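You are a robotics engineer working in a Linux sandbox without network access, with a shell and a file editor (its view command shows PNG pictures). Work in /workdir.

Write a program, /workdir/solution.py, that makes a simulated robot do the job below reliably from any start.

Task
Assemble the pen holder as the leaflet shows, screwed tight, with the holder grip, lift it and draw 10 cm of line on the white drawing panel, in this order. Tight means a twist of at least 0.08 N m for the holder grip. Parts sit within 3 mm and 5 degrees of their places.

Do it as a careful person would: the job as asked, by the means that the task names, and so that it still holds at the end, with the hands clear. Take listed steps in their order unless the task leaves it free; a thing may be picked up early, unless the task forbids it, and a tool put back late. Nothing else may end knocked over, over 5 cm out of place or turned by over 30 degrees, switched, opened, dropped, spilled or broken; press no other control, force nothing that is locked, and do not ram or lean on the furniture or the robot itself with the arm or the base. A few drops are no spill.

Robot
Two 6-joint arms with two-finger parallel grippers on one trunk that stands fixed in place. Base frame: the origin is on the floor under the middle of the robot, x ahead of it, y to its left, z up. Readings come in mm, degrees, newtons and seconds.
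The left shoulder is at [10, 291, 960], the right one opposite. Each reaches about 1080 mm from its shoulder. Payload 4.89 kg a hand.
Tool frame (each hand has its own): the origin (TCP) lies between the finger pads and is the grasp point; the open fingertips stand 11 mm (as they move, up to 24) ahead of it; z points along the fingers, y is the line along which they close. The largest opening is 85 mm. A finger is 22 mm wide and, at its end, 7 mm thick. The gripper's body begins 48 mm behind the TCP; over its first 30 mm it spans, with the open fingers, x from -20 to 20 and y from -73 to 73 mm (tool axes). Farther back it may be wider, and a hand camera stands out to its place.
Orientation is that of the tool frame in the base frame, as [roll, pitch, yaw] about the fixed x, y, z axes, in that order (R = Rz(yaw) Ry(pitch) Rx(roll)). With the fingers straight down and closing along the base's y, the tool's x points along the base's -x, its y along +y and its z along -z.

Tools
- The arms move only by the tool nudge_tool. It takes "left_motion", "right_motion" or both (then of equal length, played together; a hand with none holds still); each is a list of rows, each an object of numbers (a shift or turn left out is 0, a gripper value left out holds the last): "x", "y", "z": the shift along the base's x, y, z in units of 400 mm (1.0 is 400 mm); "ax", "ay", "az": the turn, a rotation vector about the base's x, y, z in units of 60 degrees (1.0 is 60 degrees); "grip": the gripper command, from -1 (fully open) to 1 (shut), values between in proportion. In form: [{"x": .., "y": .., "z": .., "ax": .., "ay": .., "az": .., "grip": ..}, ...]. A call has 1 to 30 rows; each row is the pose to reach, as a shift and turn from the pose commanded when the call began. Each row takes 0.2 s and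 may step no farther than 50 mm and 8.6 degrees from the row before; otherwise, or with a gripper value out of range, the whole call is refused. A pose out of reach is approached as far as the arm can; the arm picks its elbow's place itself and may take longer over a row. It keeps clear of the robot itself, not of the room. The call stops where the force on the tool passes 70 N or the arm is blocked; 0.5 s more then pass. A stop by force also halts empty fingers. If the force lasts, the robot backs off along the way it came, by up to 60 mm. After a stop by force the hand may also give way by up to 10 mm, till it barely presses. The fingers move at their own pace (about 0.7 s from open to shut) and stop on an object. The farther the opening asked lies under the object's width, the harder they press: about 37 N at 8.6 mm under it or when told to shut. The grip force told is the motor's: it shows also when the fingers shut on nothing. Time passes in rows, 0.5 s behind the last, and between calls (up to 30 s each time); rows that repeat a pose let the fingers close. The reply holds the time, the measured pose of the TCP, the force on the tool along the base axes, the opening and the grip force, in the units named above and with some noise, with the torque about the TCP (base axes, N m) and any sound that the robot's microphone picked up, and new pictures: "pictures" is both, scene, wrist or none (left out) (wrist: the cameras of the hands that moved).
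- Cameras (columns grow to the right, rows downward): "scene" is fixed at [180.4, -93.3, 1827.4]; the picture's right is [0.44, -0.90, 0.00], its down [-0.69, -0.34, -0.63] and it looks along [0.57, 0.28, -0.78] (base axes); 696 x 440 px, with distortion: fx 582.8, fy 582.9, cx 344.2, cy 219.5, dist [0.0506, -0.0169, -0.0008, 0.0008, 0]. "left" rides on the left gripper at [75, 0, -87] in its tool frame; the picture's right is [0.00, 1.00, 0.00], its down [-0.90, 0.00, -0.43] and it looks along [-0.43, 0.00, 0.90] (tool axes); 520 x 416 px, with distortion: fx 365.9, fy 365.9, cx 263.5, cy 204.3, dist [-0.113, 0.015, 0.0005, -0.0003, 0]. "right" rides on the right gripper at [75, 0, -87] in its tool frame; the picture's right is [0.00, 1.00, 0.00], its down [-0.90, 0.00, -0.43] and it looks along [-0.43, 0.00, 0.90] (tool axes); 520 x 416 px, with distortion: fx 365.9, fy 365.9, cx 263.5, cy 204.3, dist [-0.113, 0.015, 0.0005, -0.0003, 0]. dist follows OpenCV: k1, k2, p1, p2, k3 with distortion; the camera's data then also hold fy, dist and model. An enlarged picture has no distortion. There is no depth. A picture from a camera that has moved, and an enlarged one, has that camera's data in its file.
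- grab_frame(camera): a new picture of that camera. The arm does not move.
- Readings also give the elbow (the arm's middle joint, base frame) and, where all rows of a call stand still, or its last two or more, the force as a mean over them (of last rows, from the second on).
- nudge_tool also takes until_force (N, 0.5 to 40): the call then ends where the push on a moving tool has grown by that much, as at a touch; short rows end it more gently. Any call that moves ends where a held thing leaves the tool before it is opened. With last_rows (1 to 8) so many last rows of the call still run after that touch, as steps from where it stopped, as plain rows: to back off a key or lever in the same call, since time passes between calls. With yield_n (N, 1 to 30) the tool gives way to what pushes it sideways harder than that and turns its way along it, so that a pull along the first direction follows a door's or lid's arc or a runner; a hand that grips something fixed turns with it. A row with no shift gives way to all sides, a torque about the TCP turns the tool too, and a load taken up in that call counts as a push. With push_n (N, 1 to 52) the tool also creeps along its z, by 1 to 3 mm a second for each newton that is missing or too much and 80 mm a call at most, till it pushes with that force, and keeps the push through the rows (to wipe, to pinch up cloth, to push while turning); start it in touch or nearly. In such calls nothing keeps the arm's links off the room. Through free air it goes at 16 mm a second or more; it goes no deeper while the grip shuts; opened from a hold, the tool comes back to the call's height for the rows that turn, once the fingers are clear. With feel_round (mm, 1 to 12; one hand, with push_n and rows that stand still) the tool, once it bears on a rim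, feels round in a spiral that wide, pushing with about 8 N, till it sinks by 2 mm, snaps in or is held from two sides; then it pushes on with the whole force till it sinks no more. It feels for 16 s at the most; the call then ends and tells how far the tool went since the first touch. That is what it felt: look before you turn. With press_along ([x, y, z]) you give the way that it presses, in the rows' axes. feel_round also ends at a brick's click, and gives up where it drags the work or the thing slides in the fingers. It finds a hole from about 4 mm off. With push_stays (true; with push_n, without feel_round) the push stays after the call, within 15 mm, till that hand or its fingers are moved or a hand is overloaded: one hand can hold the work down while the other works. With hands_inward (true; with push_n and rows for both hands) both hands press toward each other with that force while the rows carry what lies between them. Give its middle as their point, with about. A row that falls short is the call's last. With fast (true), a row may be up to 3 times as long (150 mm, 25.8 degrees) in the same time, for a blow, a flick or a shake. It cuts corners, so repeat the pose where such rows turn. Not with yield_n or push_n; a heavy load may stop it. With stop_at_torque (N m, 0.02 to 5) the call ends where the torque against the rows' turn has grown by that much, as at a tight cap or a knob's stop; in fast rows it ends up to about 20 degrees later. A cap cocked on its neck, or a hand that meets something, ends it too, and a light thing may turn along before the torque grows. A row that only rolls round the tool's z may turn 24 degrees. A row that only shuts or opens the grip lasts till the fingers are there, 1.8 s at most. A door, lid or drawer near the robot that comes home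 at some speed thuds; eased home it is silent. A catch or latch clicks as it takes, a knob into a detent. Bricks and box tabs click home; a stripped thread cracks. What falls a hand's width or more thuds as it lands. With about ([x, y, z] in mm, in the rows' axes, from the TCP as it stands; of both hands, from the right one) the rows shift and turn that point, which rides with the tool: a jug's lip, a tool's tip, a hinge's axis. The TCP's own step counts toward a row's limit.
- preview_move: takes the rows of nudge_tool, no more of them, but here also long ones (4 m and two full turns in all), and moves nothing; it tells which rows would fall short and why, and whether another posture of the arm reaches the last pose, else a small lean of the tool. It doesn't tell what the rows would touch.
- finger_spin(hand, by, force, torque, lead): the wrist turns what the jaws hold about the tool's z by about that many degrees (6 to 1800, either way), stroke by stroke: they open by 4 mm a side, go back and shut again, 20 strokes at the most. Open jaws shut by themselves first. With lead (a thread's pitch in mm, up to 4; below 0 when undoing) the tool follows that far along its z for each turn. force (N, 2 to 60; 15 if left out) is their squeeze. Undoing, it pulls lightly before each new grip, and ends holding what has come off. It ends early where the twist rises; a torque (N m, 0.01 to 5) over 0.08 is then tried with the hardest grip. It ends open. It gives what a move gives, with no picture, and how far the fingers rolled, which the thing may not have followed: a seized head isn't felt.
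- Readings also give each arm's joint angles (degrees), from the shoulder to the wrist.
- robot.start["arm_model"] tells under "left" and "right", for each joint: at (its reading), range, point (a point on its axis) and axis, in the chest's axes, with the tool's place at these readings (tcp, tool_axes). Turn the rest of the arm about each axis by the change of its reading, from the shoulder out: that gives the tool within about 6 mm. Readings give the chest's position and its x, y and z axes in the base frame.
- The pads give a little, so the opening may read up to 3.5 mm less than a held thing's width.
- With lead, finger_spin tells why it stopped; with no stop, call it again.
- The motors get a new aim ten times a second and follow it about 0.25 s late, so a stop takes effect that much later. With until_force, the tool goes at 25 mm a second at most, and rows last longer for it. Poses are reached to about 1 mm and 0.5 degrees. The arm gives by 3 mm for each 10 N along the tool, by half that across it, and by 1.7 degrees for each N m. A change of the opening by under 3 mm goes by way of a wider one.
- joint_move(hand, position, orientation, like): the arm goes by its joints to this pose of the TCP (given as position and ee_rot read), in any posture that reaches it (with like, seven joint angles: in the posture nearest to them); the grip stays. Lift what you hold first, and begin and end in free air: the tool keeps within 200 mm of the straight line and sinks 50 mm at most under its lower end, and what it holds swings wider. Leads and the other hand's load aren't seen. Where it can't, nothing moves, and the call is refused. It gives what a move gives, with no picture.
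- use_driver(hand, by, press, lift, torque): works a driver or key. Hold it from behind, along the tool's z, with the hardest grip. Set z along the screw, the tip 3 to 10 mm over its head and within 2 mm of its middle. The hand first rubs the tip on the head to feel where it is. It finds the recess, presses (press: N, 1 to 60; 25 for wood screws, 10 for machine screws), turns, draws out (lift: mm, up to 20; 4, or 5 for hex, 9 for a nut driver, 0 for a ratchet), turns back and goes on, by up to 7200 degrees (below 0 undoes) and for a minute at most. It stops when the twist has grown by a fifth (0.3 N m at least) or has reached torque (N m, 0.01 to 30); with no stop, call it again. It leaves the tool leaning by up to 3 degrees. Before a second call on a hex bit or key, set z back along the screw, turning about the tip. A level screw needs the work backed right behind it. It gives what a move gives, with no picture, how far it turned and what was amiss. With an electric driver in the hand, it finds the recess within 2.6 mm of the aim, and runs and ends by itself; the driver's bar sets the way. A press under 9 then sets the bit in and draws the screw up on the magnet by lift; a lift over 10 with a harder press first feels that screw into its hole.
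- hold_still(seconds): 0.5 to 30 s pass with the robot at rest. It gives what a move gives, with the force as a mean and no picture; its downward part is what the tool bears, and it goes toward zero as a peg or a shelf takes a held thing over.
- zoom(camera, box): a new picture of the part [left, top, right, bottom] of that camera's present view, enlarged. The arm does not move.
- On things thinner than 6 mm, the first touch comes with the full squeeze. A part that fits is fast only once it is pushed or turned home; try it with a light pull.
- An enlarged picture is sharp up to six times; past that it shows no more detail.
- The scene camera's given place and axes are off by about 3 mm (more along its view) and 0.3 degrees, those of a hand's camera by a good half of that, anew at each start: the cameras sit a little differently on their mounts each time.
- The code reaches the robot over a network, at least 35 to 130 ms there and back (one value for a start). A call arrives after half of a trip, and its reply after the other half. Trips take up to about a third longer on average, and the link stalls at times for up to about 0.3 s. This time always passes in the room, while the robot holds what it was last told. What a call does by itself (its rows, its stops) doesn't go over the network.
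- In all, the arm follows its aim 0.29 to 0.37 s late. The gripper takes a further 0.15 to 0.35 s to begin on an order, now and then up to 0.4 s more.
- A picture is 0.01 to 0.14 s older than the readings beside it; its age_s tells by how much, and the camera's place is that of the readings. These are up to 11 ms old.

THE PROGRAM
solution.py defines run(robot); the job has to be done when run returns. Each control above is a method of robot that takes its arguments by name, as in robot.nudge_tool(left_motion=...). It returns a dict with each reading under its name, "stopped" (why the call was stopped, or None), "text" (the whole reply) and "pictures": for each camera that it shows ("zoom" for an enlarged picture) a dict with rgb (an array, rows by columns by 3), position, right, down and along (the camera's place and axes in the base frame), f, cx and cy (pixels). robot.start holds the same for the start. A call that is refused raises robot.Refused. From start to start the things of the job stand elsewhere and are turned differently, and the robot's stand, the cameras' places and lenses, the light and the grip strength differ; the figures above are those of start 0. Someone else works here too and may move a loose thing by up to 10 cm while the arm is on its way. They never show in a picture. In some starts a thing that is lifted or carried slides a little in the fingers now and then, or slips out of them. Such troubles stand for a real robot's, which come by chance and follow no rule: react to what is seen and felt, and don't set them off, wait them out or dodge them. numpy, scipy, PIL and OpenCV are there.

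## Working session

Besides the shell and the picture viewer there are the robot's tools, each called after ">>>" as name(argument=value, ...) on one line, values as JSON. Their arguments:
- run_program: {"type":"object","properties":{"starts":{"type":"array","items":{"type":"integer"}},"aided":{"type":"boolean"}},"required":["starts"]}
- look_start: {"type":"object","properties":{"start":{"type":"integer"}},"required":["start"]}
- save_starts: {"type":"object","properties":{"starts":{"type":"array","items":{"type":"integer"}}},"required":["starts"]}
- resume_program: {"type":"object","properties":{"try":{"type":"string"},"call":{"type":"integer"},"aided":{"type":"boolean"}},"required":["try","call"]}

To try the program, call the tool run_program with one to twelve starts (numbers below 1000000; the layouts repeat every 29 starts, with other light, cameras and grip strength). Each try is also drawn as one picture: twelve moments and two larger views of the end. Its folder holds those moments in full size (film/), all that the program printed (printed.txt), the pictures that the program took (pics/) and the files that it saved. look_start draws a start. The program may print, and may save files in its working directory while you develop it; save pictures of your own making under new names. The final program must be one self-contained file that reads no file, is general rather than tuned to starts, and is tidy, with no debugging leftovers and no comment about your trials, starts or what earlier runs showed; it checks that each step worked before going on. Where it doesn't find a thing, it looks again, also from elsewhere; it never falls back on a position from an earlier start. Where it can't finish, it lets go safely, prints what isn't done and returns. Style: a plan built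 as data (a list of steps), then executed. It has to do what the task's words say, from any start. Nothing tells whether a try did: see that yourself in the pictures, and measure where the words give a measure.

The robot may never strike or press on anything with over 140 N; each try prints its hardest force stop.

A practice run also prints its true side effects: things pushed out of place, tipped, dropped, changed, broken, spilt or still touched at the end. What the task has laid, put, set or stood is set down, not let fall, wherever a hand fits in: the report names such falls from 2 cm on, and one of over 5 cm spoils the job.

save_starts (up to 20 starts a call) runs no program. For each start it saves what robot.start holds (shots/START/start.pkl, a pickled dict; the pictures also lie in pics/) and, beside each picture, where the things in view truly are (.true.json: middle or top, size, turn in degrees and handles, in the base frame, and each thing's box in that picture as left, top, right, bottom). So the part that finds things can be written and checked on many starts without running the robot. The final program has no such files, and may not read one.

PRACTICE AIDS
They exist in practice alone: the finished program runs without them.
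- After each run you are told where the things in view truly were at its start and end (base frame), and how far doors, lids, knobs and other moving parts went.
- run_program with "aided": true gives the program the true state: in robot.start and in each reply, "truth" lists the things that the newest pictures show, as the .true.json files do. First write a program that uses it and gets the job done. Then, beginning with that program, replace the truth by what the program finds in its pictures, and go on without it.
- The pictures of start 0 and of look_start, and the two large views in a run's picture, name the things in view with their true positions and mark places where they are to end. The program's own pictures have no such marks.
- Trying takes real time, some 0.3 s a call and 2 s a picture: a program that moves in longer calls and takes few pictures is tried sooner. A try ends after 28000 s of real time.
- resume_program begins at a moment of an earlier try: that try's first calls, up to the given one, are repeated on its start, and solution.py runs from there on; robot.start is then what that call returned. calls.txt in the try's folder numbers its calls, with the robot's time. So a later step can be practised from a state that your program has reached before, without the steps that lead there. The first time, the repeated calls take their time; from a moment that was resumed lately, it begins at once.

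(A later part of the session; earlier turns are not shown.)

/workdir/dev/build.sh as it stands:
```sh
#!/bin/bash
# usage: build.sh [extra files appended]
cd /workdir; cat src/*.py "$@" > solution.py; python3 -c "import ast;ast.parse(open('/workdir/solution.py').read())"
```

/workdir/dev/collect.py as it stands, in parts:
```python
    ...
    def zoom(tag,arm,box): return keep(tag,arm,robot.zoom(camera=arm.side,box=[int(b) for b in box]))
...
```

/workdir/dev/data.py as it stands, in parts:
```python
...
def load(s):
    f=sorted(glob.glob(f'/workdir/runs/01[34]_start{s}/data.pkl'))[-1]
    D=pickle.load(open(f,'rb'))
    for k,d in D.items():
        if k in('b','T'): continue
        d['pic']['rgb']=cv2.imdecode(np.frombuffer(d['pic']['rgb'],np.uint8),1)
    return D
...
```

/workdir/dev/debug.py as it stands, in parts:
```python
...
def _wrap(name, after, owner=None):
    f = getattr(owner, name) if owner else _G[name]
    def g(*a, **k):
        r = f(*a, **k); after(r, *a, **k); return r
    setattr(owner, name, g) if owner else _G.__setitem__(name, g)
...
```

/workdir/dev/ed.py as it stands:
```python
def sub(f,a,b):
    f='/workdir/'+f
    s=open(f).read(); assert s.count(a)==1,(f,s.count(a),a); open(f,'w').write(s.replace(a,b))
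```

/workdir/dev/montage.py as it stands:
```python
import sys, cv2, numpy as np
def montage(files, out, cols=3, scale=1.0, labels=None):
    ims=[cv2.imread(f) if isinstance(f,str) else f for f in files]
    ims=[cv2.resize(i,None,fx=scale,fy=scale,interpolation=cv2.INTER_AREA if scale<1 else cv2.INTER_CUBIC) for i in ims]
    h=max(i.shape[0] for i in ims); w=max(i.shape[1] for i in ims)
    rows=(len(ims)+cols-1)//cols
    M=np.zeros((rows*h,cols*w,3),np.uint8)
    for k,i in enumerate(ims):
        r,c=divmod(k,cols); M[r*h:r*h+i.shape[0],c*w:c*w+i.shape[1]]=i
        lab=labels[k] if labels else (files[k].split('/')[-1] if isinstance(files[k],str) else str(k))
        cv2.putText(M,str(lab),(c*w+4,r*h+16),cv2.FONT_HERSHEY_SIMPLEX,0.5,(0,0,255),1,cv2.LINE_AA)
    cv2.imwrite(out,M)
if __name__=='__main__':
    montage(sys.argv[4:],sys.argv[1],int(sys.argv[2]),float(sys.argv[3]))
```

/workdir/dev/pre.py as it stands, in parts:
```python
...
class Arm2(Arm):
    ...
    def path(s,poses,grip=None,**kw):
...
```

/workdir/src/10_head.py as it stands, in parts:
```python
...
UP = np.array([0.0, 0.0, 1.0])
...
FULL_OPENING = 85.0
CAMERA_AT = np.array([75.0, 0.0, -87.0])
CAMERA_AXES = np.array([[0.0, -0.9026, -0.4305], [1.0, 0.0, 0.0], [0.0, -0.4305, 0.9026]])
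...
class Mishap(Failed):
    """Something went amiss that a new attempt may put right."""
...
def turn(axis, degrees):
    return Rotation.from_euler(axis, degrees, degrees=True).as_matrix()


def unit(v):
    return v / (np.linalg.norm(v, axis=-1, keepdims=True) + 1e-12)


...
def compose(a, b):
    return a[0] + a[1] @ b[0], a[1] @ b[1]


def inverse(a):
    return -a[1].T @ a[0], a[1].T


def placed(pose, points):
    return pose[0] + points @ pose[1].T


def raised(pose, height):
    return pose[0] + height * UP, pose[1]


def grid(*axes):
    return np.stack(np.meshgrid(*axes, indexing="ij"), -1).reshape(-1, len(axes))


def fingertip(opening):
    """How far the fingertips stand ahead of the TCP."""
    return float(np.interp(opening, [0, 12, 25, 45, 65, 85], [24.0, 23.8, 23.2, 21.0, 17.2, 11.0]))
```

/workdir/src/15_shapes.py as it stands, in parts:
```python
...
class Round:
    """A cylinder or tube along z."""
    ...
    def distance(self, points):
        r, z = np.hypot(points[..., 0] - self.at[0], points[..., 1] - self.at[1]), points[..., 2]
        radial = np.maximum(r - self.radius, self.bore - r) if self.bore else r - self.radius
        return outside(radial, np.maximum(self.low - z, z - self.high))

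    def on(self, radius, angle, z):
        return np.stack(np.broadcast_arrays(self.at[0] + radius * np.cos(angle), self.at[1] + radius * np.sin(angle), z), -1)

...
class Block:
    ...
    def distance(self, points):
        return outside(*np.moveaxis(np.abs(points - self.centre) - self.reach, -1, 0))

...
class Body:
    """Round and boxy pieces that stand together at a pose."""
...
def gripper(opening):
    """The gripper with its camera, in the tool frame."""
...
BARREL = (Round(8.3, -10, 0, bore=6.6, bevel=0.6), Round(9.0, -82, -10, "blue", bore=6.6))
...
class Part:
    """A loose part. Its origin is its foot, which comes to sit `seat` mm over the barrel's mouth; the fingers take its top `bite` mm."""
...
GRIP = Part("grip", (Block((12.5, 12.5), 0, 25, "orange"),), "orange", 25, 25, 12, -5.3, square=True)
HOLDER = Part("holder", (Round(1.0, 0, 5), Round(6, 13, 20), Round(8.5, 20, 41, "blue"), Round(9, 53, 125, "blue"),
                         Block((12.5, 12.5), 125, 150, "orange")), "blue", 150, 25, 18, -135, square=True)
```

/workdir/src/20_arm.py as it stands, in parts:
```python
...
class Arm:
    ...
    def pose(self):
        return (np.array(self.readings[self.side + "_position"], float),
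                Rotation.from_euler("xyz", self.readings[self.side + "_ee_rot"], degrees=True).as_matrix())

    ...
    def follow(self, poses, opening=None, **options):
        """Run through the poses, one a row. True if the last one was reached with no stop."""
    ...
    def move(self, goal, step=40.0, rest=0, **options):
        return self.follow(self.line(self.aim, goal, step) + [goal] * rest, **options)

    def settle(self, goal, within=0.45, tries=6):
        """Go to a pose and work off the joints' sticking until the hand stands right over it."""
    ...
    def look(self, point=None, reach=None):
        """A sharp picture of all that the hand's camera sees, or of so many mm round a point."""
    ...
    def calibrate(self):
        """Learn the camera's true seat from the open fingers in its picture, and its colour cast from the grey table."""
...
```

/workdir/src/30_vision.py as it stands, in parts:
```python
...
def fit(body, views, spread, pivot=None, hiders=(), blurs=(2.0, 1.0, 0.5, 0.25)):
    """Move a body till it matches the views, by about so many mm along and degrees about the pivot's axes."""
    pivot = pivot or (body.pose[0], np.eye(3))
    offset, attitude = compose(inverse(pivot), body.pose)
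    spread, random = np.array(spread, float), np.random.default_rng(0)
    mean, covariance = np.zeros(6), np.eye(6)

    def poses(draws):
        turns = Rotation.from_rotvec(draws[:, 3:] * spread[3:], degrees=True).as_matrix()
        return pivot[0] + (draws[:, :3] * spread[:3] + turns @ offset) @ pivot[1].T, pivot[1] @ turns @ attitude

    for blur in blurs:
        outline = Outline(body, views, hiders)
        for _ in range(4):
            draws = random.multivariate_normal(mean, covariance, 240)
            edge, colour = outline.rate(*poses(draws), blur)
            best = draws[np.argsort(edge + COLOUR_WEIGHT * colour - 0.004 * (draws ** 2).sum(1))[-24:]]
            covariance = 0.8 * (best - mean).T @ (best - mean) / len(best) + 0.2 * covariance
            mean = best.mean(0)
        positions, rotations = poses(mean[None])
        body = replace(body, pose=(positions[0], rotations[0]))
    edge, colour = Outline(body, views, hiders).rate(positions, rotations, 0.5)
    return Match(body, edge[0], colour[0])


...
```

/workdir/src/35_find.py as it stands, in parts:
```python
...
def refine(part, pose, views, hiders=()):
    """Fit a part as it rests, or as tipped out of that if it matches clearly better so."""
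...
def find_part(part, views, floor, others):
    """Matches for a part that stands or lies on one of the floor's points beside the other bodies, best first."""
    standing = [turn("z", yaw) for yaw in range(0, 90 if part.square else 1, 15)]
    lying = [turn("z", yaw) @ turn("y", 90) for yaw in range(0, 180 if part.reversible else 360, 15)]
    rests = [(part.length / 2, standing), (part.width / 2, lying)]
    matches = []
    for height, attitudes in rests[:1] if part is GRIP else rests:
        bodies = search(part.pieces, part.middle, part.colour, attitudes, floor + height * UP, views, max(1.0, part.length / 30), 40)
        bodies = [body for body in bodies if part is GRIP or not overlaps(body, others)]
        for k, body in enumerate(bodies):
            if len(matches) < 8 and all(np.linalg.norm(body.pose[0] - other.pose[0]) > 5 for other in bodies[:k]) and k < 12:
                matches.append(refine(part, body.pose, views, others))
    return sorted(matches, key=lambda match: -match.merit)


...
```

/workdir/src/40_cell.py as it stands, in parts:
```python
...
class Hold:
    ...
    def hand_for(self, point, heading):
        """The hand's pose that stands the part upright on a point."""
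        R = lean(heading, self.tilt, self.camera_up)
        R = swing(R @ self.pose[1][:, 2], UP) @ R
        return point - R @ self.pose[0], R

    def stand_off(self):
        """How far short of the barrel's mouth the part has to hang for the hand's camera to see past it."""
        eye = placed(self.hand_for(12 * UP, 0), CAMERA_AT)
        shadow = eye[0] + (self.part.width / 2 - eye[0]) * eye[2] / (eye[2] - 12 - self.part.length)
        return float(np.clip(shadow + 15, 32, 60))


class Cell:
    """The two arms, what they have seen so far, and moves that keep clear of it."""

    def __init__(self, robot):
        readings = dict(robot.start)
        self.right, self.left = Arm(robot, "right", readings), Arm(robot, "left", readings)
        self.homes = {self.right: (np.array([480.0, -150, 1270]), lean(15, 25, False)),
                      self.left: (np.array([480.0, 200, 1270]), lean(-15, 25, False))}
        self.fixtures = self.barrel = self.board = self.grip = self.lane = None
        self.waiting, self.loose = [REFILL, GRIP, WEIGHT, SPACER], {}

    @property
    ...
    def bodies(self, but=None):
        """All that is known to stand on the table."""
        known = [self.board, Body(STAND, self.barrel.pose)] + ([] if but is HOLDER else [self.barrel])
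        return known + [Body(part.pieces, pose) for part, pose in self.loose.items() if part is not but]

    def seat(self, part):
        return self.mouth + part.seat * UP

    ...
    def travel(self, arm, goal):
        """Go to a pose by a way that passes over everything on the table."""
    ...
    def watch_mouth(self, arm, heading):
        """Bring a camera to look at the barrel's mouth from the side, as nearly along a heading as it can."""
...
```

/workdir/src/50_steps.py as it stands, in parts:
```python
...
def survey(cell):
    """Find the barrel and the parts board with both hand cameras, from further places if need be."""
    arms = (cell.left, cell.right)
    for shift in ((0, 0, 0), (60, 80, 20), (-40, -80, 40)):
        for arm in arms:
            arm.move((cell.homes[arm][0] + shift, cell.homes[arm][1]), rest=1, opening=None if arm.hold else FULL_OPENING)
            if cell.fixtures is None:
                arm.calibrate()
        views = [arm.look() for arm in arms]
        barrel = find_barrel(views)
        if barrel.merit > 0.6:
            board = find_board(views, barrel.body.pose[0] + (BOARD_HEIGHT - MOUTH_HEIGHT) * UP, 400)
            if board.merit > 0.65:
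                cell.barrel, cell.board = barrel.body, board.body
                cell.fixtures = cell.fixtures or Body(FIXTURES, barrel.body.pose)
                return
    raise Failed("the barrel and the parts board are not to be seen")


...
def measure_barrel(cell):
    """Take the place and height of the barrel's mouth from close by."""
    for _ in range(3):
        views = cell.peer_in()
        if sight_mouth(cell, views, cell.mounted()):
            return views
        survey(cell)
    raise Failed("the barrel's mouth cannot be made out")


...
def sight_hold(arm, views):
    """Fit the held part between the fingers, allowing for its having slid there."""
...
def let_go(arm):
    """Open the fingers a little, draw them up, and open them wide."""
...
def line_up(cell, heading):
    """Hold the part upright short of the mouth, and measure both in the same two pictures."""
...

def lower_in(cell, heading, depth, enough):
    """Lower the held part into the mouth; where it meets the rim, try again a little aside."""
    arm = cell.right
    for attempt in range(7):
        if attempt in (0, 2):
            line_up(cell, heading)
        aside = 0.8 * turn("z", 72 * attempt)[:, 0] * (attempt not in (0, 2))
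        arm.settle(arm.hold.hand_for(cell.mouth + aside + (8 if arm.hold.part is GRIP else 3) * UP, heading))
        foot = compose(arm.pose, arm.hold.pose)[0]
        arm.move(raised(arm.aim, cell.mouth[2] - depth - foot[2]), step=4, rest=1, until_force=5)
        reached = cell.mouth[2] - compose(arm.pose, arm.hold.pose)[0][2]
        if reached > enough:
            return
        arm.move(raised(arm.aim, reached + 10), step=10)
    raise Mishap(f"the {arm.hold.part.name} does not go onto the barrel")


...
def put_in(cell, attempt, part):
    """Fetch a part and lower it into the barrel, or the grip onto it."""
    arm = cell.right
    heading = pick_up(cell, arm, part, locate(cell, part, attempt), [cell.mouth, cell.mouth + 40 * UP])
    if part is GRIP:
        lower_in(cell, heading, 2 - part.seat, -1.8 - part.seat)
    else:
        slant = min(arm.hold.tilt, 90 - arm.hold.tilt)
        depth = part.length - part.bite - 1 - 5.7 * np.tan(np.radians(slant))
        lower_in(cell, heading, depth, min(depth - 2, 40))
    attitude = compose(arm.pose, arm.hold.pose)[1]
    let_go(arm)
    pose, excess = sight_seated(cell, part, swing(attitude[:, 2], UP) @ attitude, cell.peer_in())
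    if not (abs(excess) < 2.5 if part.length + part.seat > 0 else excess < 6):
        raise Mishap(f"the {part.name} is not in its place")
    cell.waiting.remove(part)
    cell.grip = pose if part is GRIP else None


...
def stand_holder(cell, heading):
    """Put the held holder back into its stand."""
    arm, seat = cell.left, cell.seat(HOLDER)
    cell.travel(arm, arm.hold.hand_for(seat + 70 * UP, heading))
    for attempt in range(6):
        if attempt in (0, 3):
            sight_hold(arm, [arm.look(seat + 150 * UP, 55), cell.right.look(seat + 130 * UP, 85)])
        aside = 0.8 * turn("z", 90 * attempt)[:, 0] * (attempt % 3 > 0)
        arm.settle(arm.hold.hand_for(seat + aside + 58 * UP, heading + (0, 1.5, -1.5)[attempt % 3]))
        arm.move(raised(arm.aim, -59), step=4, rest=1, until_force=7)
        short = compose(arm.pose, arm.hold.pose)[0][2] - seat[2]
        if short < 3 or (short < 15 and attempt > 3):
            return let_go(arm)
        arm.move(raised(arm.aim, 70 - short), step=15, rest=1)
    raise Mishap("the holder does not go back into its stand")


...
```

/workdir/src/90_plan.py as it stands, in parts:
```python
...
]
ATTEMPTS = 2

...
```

View /workdir/runs/017_start7/film.png

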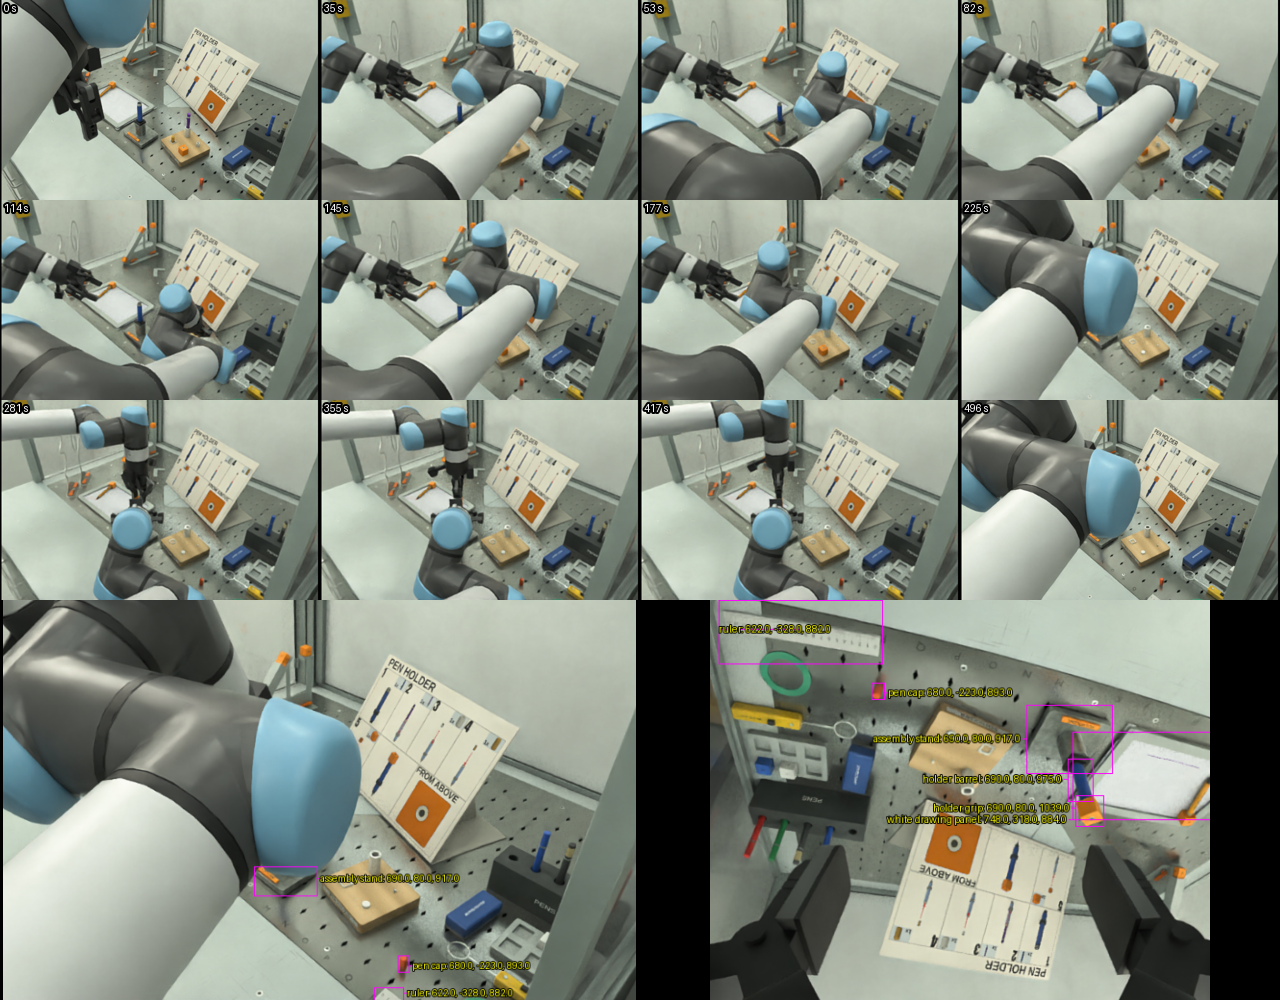

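```bash
cd /workdir && ls runs/017_start7/ | tr '\n' ' '; cd runs/017_start7; python3 ../../dev/montage.py /tmp/m.png 1 1.0 $(ls ov_*hold.jpg | tail -5 | sed -n '1p;3p;4p')
```

```text
calls.txt film film.png log.txt ov_01_confirm.jpg ov_02_pick_up.jpg ov_03_hold.jpg ov_04_sight_seated.jpg ov_05_confirm.jpg ov_06_pick_up.jpg ov_07_hold.jpg ov_08_sight_seated.jpg ov_09_confirm.jpg ov_10_pick_up.jpg ov_11_hold.jpg ov_12_sight_seated.jpg ov_13_confirm.jpg ov_14_pick_up.jpg ov_15_hold.jpg ov_16_hold.jpg ov_17_sight_seated.jpg ov_18_sight_seated.jpg ov_19_find_lane.jpg ov_20_pick_up.jpg ov_21_hold.jpg ov_22_hold.jpg ov_23_hold.jpg pics printed.txt solution.py 
```

View /tmp/m.png

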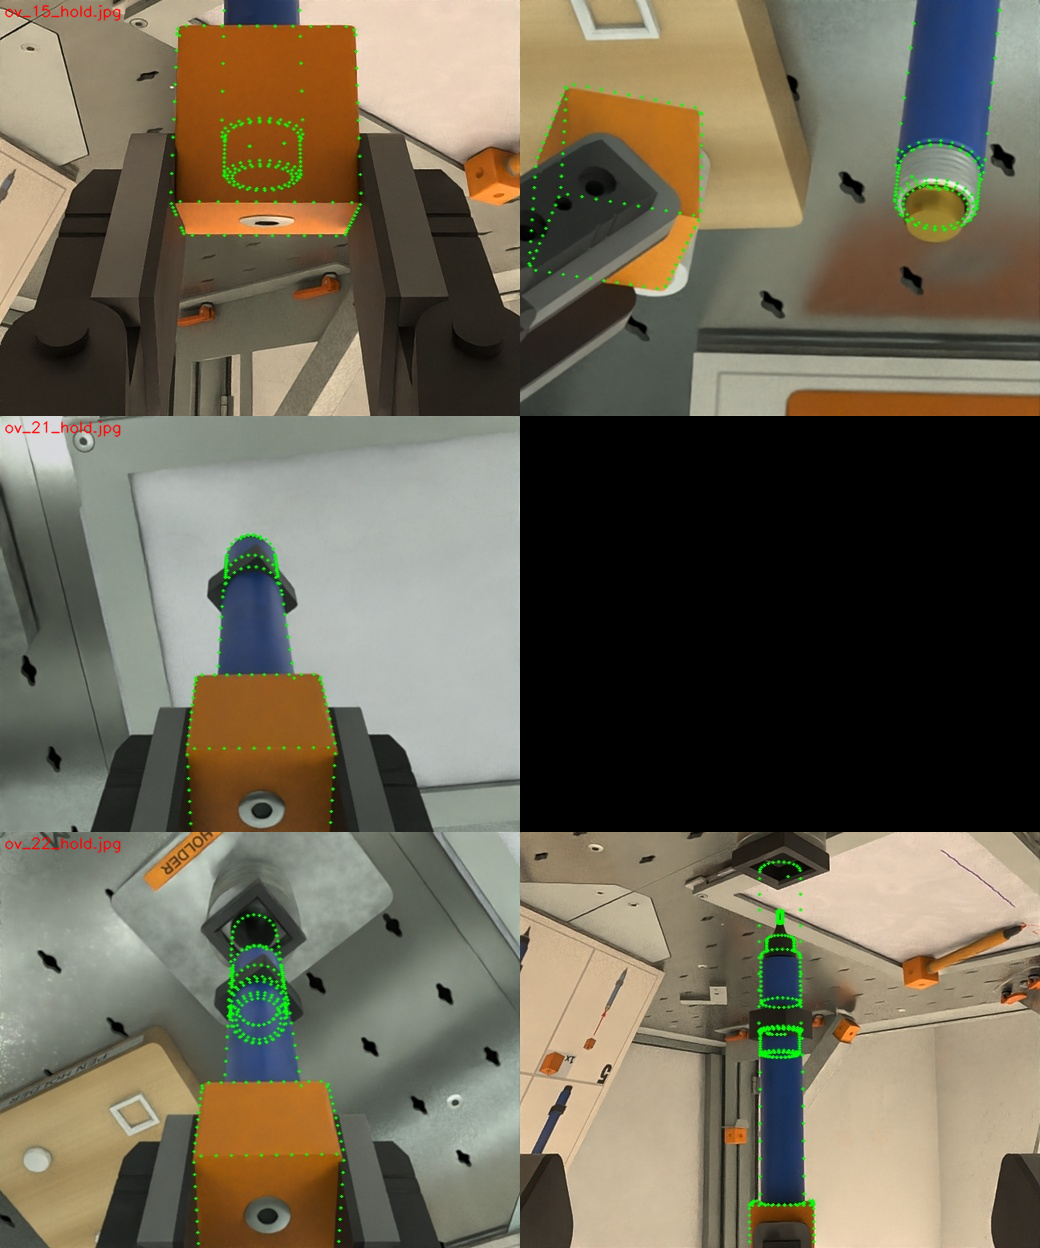

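```bash
cd /workdir && grep -E "spacer|RAISE|confirm" runs/017_start16/log.txt | cut -c1-260; ls runs/017_start16/pics | tail -12; cd runs/017_start16/pics; python3 ../../../dev/montage.py /tmp/m.png 2 1.0 $(ls *zoom*.png | tail -4)
```

```text
20 find_part spacer [([735.0, 37.0, 888.0], 0, 0.13, 0.92), ([696.0, -61.0, 888.0], 0, 0.06, 0.92), ([706.0, -99.0, 888.0], 0, 0.06, 0.92), ([794.0, -111.0, 888.0], 0, 0.08, 0.88)]
20   fit confirm e 0.73 c 0.69 moved [-0.07, -0.02, 0.0] tilt 0.0
64 find_part spacer [([641.0, -51.0, 873.0], 12, 0.47, 0.94), ([757.0, -125.0, 888.0], 0, 0.34, 0.93), ([735.0, 82.0, 888.0], 0, 0.23, 0.94), ([678.0, -15.0, 887.0], 0, 0.23, 0.93)]
64   fit confirm e 0.43 c 0.9 moved [-0.23, -0.62, 0.0] tilt 11.81
64   fit confirm e 0.44 c 0.81 moved [0.0, -0.1, 0.0] tilt 6.78
64   fit confirm e 0.29 c 0.88 moved [0.52, 0.65, 0.0] tilt 0.0
64   fit confirm e 0.29 c 0.88 moved [-0.14, -0.1, 0.0] tilt 0.0
64 RAISE the spacer is not to be seen
82 find_part spacer [([756.0, -126.0, 888.0], 0, 0.33, 0.92), ([677.0, -13.0, 881.0], 10, 0.27, 0.92), ([735.0, 73.0, 888.0], 0, 0.25, 0.94), ([746.0, 43.0, 888.0], 0, 0.18, 0.93)]
82   fit confirm e 0.46 c 0.82 moved [0.45, 0.16, 0.0] tilt 18.24
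82   fit confirm e 0.43 c 0.89 moved [0.08, -0.13, 0.0] tilt 25.38
82   fit confirm e 0.29 c 0.85 moved [-0.0, -0.01, 0.0] tilt 0.0
82   fit confirm e 0.18 c 0.85 moved [0.19, 0.23, 0.0] tilt 0.0
82 RAISE the spacer is not to be seen
82 RAISE 2 attempts failed
057_zoom.json
057_zoom.png
060_zoom.json
060_zoom.png
061_zoom.json
061_zoom.png
063_zoom.json
063_zoom.png
064_zoom.json
064_zoom.png
065_zoom.json
065_zoom.png
```

View /tmp/m.png

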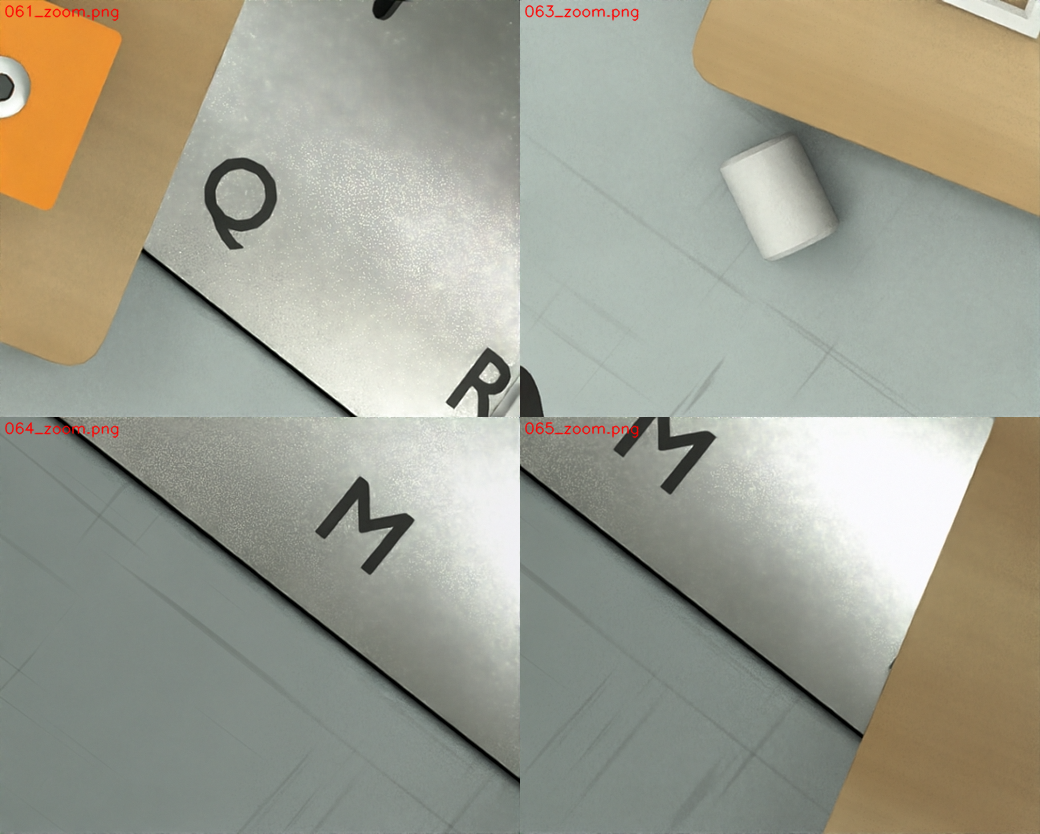

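```bash
cd /workdir && grep -n "" runs/017_start7/calls.txt | sed -n '205,232p' | cut -c1-200; ls runs/017_start7/pics | tail -14 | tr '\n' ' '
```

```text
205:205 415.8 s nudge_tool
206:206 416.9 s nudge_tool
207:207 417.9 s nudge_tool
208:208 420.0 s nudge_tool
209:209 421.3 s nudge_tool
210:210 422.8 s nudge_tool
211:211 425.3 s nudge_tool
212:212 425.3 s zoom
213:213 426.8 s nudge_tool
214:214 431.0 s nudge_tool
215:215 432.1 s nudge_tool
216:216 438.6 s nudge_tool
217:217 439.7 s nudge_tool
218:218 442.8 s nudge_tool
219:219 442.8 s zoom
220:220 442.9 s zoom
221:221 444.6 s nudge_tool
222:222 445.7 s nudge_tool
223:223 446.8 s nudge_tool
224:224 449.8 s nudge_tool
225:225 451.5 s nudge_tool
226:226 452.6 s nudge_tool
227:227 453.7 s nudge_tool
228:228 454.7 s nudge_tool
229:229 455.8 s nudge_tool
230:230 456.9 s nudge_tool
231:231 458.1 s nudge_tool
232:232 461.0 s nudge_tool
238_zoom.json 238_zoom.png 249_zoom.json 249_zoom.png 257_zoom.json 257_zoom.png 258_zoom.json 258_zoom.png 280_zoom.json 280_zoom.png 281_zoom.json 281_zoom.png 293_zoom.json 293_zoom.png 
```

```bash
cd /workdir && cat > /tmp/exp.py <<'E'
import pickle
def run(robot):
    readings = dict(robot.start)
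    print([k for k in readings])
    def show(tag, r):
        readings.update(r); print(tag, r['stopped'], r['left_position'], r['left_ee_rot'], r['left_wrist_force'], r['left_wrist_torque'], r['left_grip_width'], r['time'])
    show('start', robot.start)
    r = robot.nudge_tool(left_motion=[{}]*3, push_n=8, feel_round=3, press_along=[0,0,-1]); show('feel', r); print(r['text'][:900])
    r = robot.nudge_tool(left_motion=[{}]*3, push_n=8, feel_round=3, press_along=[0,0,-1]); show('feel', r); print(r['text'][:600])
    r = robot.nudge_tool(left_motion=[{'z':70/400*k/4} for k in (1,2,3,4,4)]); show('up', r)
    out=[]
    for box in ([200,40,330,144],[200,110,330,214],[200,0,330,104]):
        z = robot.zoom(camera='right', box=box); out.append(z['pictures']['zoom'])
    pickle.dump(out, open('z.pkl','wb'))
E
cp /tmp/exp.py solution.py
```

```text
(no output)
```

>>> resume_program(try="017_start7", call=224)

```text
start 7: the program ran to its end; ended at 479 s after 6 calls; force stops 0; side effects: none; picture: runs/018_start7/film.png
truly, at the start (base frame, mm): felt refill middle [801.0, -58.0, 955.0], turned -103.0 degrees; spacer middle [786.0, -121.0, 910.0], turned -103.0 degrees; brass weight middle [738.0, -44.0, 914.0], turned -103.0 degrees; holder grip middle [724.0, -106.0, 914.0], turned -103.0 degrees; white drawing panel middle [748.0, 318.0, 884.0], turned -90.0 degrees; holder barrel middle [690.0, 80.0, 975.0], turned -90.0 degrees; assembly stand middle [690.0, 80.0, 917.0], turned -90.0 degrees
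truly, at the end (base frame, mm): felt refill middle [687.0, 80.0, 1018.0], turned -79.0 degrees; holder grip middle [686.0, 78.0, 1105.0], turned -39.0 degrees; white drawing panel middle [748.0, 318.0, 884.0], turned -90.0 degrees; holder barrel middle [687.0, 80.0, 1042.0], turned -90.0 degrees; assembly stand middle [690.0, 80.0, 917.0], turned -90.0 degrees; pen holder parts board middle [762.0, -82.0, 912.0], turned -103.0 degrees; pen cap middle [680.0, -223.0, 893.0], turned -70.0 degrees; drawing frame middle [750.0, 325.0, 883.0], turned -90.0 degrees; ruler middle [622.0, -328.0, 882.0], turned -88.0 degrees; board eraser middle [850.0, -242.0, 894.0], turned -6.0 degrees; circle stencil middle [692.0, -355.0, 881.0], turned -78.0 degrees; leaflet middle [1067.0, 62.0, 1013.0], turned -108.0 degrees; pen middle [759.0, 417.0, 894.0], turned 107.0 degrees; wand switch middle [768.0, -377.0, 903.0], slid to 0.0 (shut 0.0, open 8.0); loop wand middle [768.0, -343.0, 890.0], turned 90.0 degrees
truly, parts that move: wavy front clamp lever turns from 0 (shut) to 90 (open) degrees: -0 at the start, -0 to -0 on the way, -0 at the end; main switch turns from 0 (shut) to 90 (open) degrees: 90 at the start, 90 to 90 on the way, 90 at the end; wavy rear clamp lever turns from 0 (shut) to 90 (open) degrees: -0 at the start, -0 to -0 on the way, -0 at the end; wand switch slides from 0 (shut) to 8 (open) mm: 0 at the start, 0 to 0 on the way, 0 at the end; light knob turns from 0 (shut) to 90 (open) degrees: 90 at the start, 90 to 90 on the way, 90 at the end; spiral front clamp lever turns from 0 (shut) to 90 (open) degrees: -0 at the start, -0 to -0 on the way, -0 at the end
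ngles', 'left_elbow', 'right_position', 'right_ee_rot', 'right_wrist_force', 'right_wrist_torque', 'right_grip_width', 'right_gripper_force', 'right_joint angles', 'right_elbow', "left joints allow a turn about the tool's z of", 'chest position', 'chest axes', 'stopped in row 12 (left hand)', 'pictures', 'arm_model']
start stopped in row 12 (left hand): the force on the tool changed by as much as was asked; the commanded pose now lies on the row's line, as far along as the tool got [690.9, 80.9, 1078.6] [179.0, -0.1, 140.5] [-1.2, -0.4, 1.1] [-0.07, 0.1, 0.01] 24.7 449.8
feel stopped in row 3 (left hand): it sank and bears again, or is held from two sides; the commanded pose is now the measured one [688.7, 77.4, 1056.8] [177.8, -0.4, 141.2] [0.1, -1.6, 0.7] [-0.06, 0.03, 0.05] 24.7 459.5
time: 459.5
left_position: [688.7, 77.4, 1056.8]
left_ee_rot: [177.8, -0.4, 141.2]
left_wrist_force: [0.1, -1.6, 0.7]
left_mean force: [-1.4, -0.71, 5.7]
left_wrist_torque: [-0.06, 0.03, 0.05]
left_grip_width: 24.7
left_gripper_force: 40.4
left_joint angles: [18.6, 30.0, 0.0, 64.3, 94.7, 92.2, -20.3]
left_elbow: [258.9, 346.1, 1326.3]
right_position: [595.7, -27.6, 1091.3]
right_ee_rot: [-179.9, 56.5, -131.4]
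right_wrist_force: [0.1, -0.3, -0.5]
right_mean force: [-0.03, 0.01, -0.1]
right_wrist_torque: [-0.01, 0.0, 0.0]
right_grip_width: 85.2
right_gripper_force: 0.0
right_joint angles: [14.4, 9.6, 0.0, 116.7, 177.7, 62.2, -20.5]
right_elbow: [126.9, -394.5, 1376.4]
left joints allow a turn about the tool's z of: [150.0, -190.0]
the left tool went since the first touch: [-2.2, -3.6, -21.7]
chest position: [-0.0, 0.0, 960.0]
chest axes: [[1.0, 0.0, 0.0], [0.0, 1.0, 0.0], [0.0, 0.0, 1.0]]

feel None [686.6, 76.8, 1057.0] [177.2, 0.2, 140.5] [3.5, 2.2, 5.3] [0.04, -0.23, 0.11] 24.7 476.8
time: 476.8
left_position: [686.6, 76.8, 1057.0]
left_ee_rot: [177.2, 0.2, 140.5]
left_wrist_force: [3.5, 2.2, 5.3]
left_mean force: [0.16, 0.46, 6.95]
left_wrist_torque: [0.04, -0.23, 0.11]
left_grip_width: 24.7
left_gripper_force: 40.7
left_joint angles: [18.8, 29.4, 0.0, 65.6, 96.1, 92.6, -20.7]
left_elbow: [256.5, 343.9, 1329.1]
right_position: [595.7, -27.6, 1091.3]
right_ee_rot: [-179.9, 56.5, -131.4]
right_wrist_force: [0.1, -0.2, 0.1]
right_mean force: [-0.02, -0.02, 0.01]
right_wrist_torque: [-0.01, 0.02, 0.0]
right_grip_width: 85.2
right_gripper_force: 0.1
right_joint angles: [14.4, 
up None [686.2, 77.2, 1123.7] [177.8, -0.6, 141.0] [0.6, 0.0, -0.5] [0.02, -0.01, -0.03] 24.7 478.5
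```

```bash
cd /workdir && dev/build.sh dev/debug.py; ls runs/018_start7 runs/018_start7/pics; cd runs/018_start7/pics; python3 ../../../dev/montage.py /tmp/m.png 3 0.8 $(ls *zoom*.png | tail -3)
```

```text
runs/018_start7:
calls.txt
film
film.png
pics
printed.txt
solution.py
z.pkl

runs/018_start7/pics:
268_zoom.json
268_zoom.png
269_zoom.json
269_zoom.png
270_zoom.json
270_zoom.png
```

View /tmp/m.png

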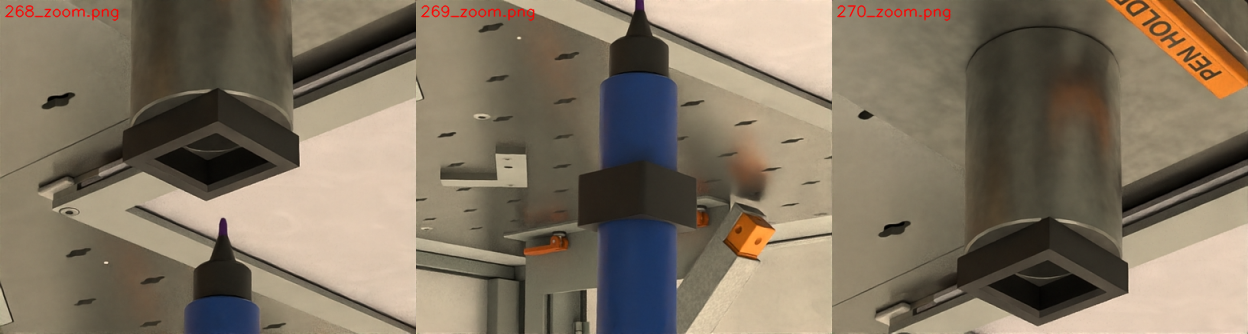

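```bash
cd /workdir && cat > /tmp/t.py <<'E'
import pickle,numpy as np
Z=pickle.load(open('runs/018_start7/z.pkl','rb'))
def hz(k,u,v,xy=(687.3,80.5),back=0):
    p=Z[k]; u,v=u/0.8,v/0.8
    d=np.array(p['along'])+np.array(p['right'])*(u-p['cx'])/p['f']+np.array(p['down'])*(v-p['cy'])/p['f']
    c=np.array(p['position']); h=d[:2]/np.linalg.norm(d[:2]); t=((np.array(xy)-c[:2])@h-back)/np.linalg.norm(d[:2])
    return round((c+t*d)[2],1), t/p['f']/0.8
print('tip',hz(0,223,218)); print('cone start',hz(0,223,237)); print('nose bottom',hz(0,196,268)); print('body bottom',hz(0,186,305))
print('nose bottom',hz(1,610-416,44)); print('body bottom',hz(1,601-416,82)); print('collar bottom',hz(1,579-416,176));print('collar top',hz(1,579-416,220))
s=hz(1,640-416,120)[1]; print('body r',(677-601)*s/2,'nose r',(669-610)*s/2,'upper r',(678-598)*hz(1,640-416,260)[1]/2,'collar halfdiag',(696-579)*hz(1,640-416,200)[1]/2)
E
python3 /tmp/t.py
```

```text
tip (np.float64(969.6), np.float64(0.23800105690295165))
cone start (np.float64(974.3), np.float64(0.2374242348641808))
nose bottom (np.float64(982.0), np.float64(0.23651530366475346))
body bottom (np.float64(991.1), np.float64(0.23534445748625893))
nose bottom (np.float64(982.2), np.float64(0.22996164152794865))
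body bottom (np.float64(991.3), np.float64(0.22882964828958902))
collar bottom (np.float64(1013.5), np.float64(0.22596070780712102))
collar top (np.float64(1023.6), np.float64(0.22476281215012253))
body r 8.656465421456454 nose r 6.720150787709616 upper r 8.958608215331441 collar halfdiag 13.197219121689345
```

```bash
cd /workdir && python3 - <<'E'
import sys; sys.path.insert(0,'dev')
from ed import sub
sub('src/15_shapes.py','''HOLDER = Part("holder", (Round(1.0, 0, 5), Round(6, 13, 20), Round(8.5, 20, 41, "blue"), Round(9, 53, 125, "blue"),
''','''HOLDER = Part("holder", (Round(1.0, 1, 6), Round(6.7, 14, 23), Round(8.8, 23, 45, "blue"), Round(9, 55, 125, "blue"),
''')
# per-rest cap
sub('src/35_find.py','''        for k, body in enumerate(bodies):
            if len(matches) < 8 and all(np.linalg.norm(body.pose[0] - other.pose[0]) > 5 for other in bodies[:k]) and k < 12:
                matches.append(refine(part, body.pose, views, others))
''','''        middles = [placed(body.pose, part.middle) for body in bodies]
        distinct = [body for k, body in enumerate(bodies) if all(np.linalg.norm(middles[k] - other) > 5 for other in middles[:k])]
        matches += [refine(part, body.pose, views, others) for body in distinct[:4]]
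''')
# vantage
sub('src/40_cell.py','''    def stand_off(self):
        """How far short of the barrel's mouth the part has to hang for the hand's camera to see past it."""
        eye = placed(self.hand_for(12 * UP, 0), CAMERA_AT)
        shadow = eye[0] + (self.part.width / 2 - eye[0]) * eye[2] / (eye[2] - 12 - self.part.length)
        return float(np.clip(shadow + 15, 32, 60))
''','''    def stand_off(self):
        """Where the part has to hang, from the barrel's mouth at heading 0, for the hand's camera to see both."""
        rim, options = BARREL[0].on(8.3, np.arange(12) * np.pi / 6, 0), []
        for short, height in ((32, 12), (45, 12), (0, 22), (-15, 22), (60, 12), (-15, 35)):
            hand = self.hand_for(np.array([-short, 0, height]), 0)
            eye, axes = compose(hand, (CAMERA_AT, CAMERA_AXES))
            rays = rim + np.linspace(0, 0.7, 50)[:, None, None] * (eye - rim)
            hiders = Body(gripper(self.part.width), hand), Body(self.part.pieces, compose(hand, self.pose))
            seen = (np.min([body.distance(rays) for body in hiders], (0, 1)) > 1) & (unit(rim - eye) @ axes[:, 2] > 0.9)
            options.append((seen.sum(), np.array([-short, 0, height])))
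        return max(options, key=lambda option: option[0])[1]

    def free_length(self):
        """How far the part can go into the barrel before the fingers meet its rim."""
        pad = grid(np.arange(-11, 11.1, 0.5), [self.part.width / 2], fingertip(self.part.width) - np.arange(0, 38, 0.5))
        points = placed(inverse(self.pose), pad)
        return points[np.hypot(points[:, 0], points[:, 1]) < 8.5, 2].min(initial=self.part.length)
''')
sub('src/50_steps.py','''        for arm in arms:
            arm.move((cell.homes[arm][0] + shift, cell.homes[arm][1]), rest=1, opening=None if arm.hold else FULL_OPENING)
            if cell.fixtures is None:
                arm.calibrate()
''','''        for arm in arms:
            lookout = (cell.homes[arm][0] + shift, cell.homes[arm][1])
            if cell.barrel:
                cell.travel(arm, lookout)
            else:
                arm.move(lookout, rest=1, opening=FULL_OPENING)
                arm.calibrate()
''')
sub('src/50_steps.py','''    for _ in range(3):
        short = cell.mouth + 12 * UP - arm.hold.stand_off() * turn("z", heading)[:, 0]
''','''    for _ in range(4):
        cell.watch_mouth(cell.left, heading - 90)
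        short = cell.mouth + turn("z", heading) @ arm.hold.stand_off()
''')
sub('src/50_steps.py','''def lower_in(cell, heading, depth, enough):
    """Lower the held part into the mouth; where it meets the rim, try again a little aside."""
    arm = cell.right
    for attempt in range(7):
        if attempt in (0, 2):
            line_up(cell, heading)
        aside = 0.8 * turn("z", 72 * attempt)[:, 0] * (attempt not in (0, 2))
        arm.settle(arm.hold.hand_for(cell.mouth + aside + (8 if arm.hold.part is GRIP else 3) * UP, heading))
''','''def lower_in(cell, heading):
    """Lower the held part into the mouth; where it meets the rim, try again a little aside."""
    arm, part = cell.right, cell.right.hold.part
    for attempt in range(7):
        if attempt in (0, 2):
            line_up(cell, heading)
        depth = 2 - part.seat if part is GRIP else min(arm.hold.free_length() - 1, -part.seat)
        enough = -1.8 - part.seat if part is GRIP else min(depth - 2, 40)
        if enough < 1.5:
            raise Mishap(f"too little of the {part.name} stands out of the fingers")
        aside = 0.8 * turn("z", 72 * attempt)[:, 0] * (attempt not in (0, 2))
        arm.settle(arm.hold.hand_for(cell.mouth + aside + (8 if part is GRIP else 3) * UP, heading))
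''')
sub('src/50_steps.py','''    if part is GRIP:
        lower_in(cell, heading, 2 - part.seat, -1.8 - part.seat)
    else:
        slant = min(arm.hold.tilt, 90 - arm.hold.tilt)
        depth = part.length - part.bite - 1 - 5.7 * np.tan(np.radians(slant))
        lower_in(cell, heading, depth, min(depth - 2, 40))
''','''    lower_in(cell, heading)
''')
sub('src/50_steps.py','''    for attempt in range(6):
        if attempt in (0, 3):
            sight_hold(arm, [arm.look(seat + 150 * UP, 55), cell.right.look(seat + 130 * UP, 85)])
        aside = 0.8 * turn("z", 90 * attempt)[:, 0] * (attempt % 3 > 0)
        arm.settle(arm.hold.hand_for(seat + aside + 58 * UP, heading + (0, 1.5, -1.5)[attempt % 3]))
        arm.move(raised(arm.aim, -59), step=4, rest=1, until_force=7)
        short = compose(arm.pose, arm.hold.pose)[0][2] - seat[2]
        if short < 3 or (short < 15 and attempt > 3):
            return let_go(arm)
        arm.move(raised(arm.aim, 70 - short), step=15, rest=1)
''','''
    def short():
        return compose(arm.pose, arm.hold.pose)[0][2] - seat[2]

    for twist in (1.5, 4, -1, 1.5):
        sight_hold(arm, [arm.look(seat + 150 * UP, 55), cell.right.look(seat + 130 * UP, 85)])
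        arm.settle(arm.hold.hand_for(seat + 58 * UP, heading + twist))
        arm.move(raised(arm.aim, -59), step=4, rest=1, until_force=7)
        if 3 < short() < 45:
            arm.follow([arm.aim] * 3, push_n=8, feel_round=2.5, press_along=[0, 0, -1])
            arm.aim = arm.pose
        if short() < 3:
            return let_go(arm)
        arm.move(raised(arm.aim, 70 - short()), step=15, rest=1)
''')
sub('src/90_plan.py','ATTEMPTS = 2','ATTEMPTS = 3')
E
cat >> dev/debug.py <<'E'
_dump = []
def _keep(tag, views, **extra):
    _dump.append(dict(tag=tag, views=[dict(rgb=v.rgb.astype(np.uint8), f=v.focal, middle=v.middle, camera=v.camera, hand=v.hand.pose, opening=2 * (v.hand.pieces[0].at[1] - 3.75)) for v in views],
                      mouth=_cells[0].mouth, waiting=[p.name for p in _cells[0].waiting], balance={a.side: a.balance for a in (_cells[0].left, _cells[0].right)}, truth=_cells[0].right.readings.get('truth'), **extra))
    pickle.dump(_dump, open('dump.pkl', 'wb'))
_wrap('peer_in', lambda r, cell: _keep('peer', r), Cell)
_wrap('view_pair', lambda r, cell, arm, point, *a: _keep('pair', r, side=arm.side, point=point, board=cell.board.pose))
E
dev/build.sh dev/debug.py
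```

```text
(no output)
```

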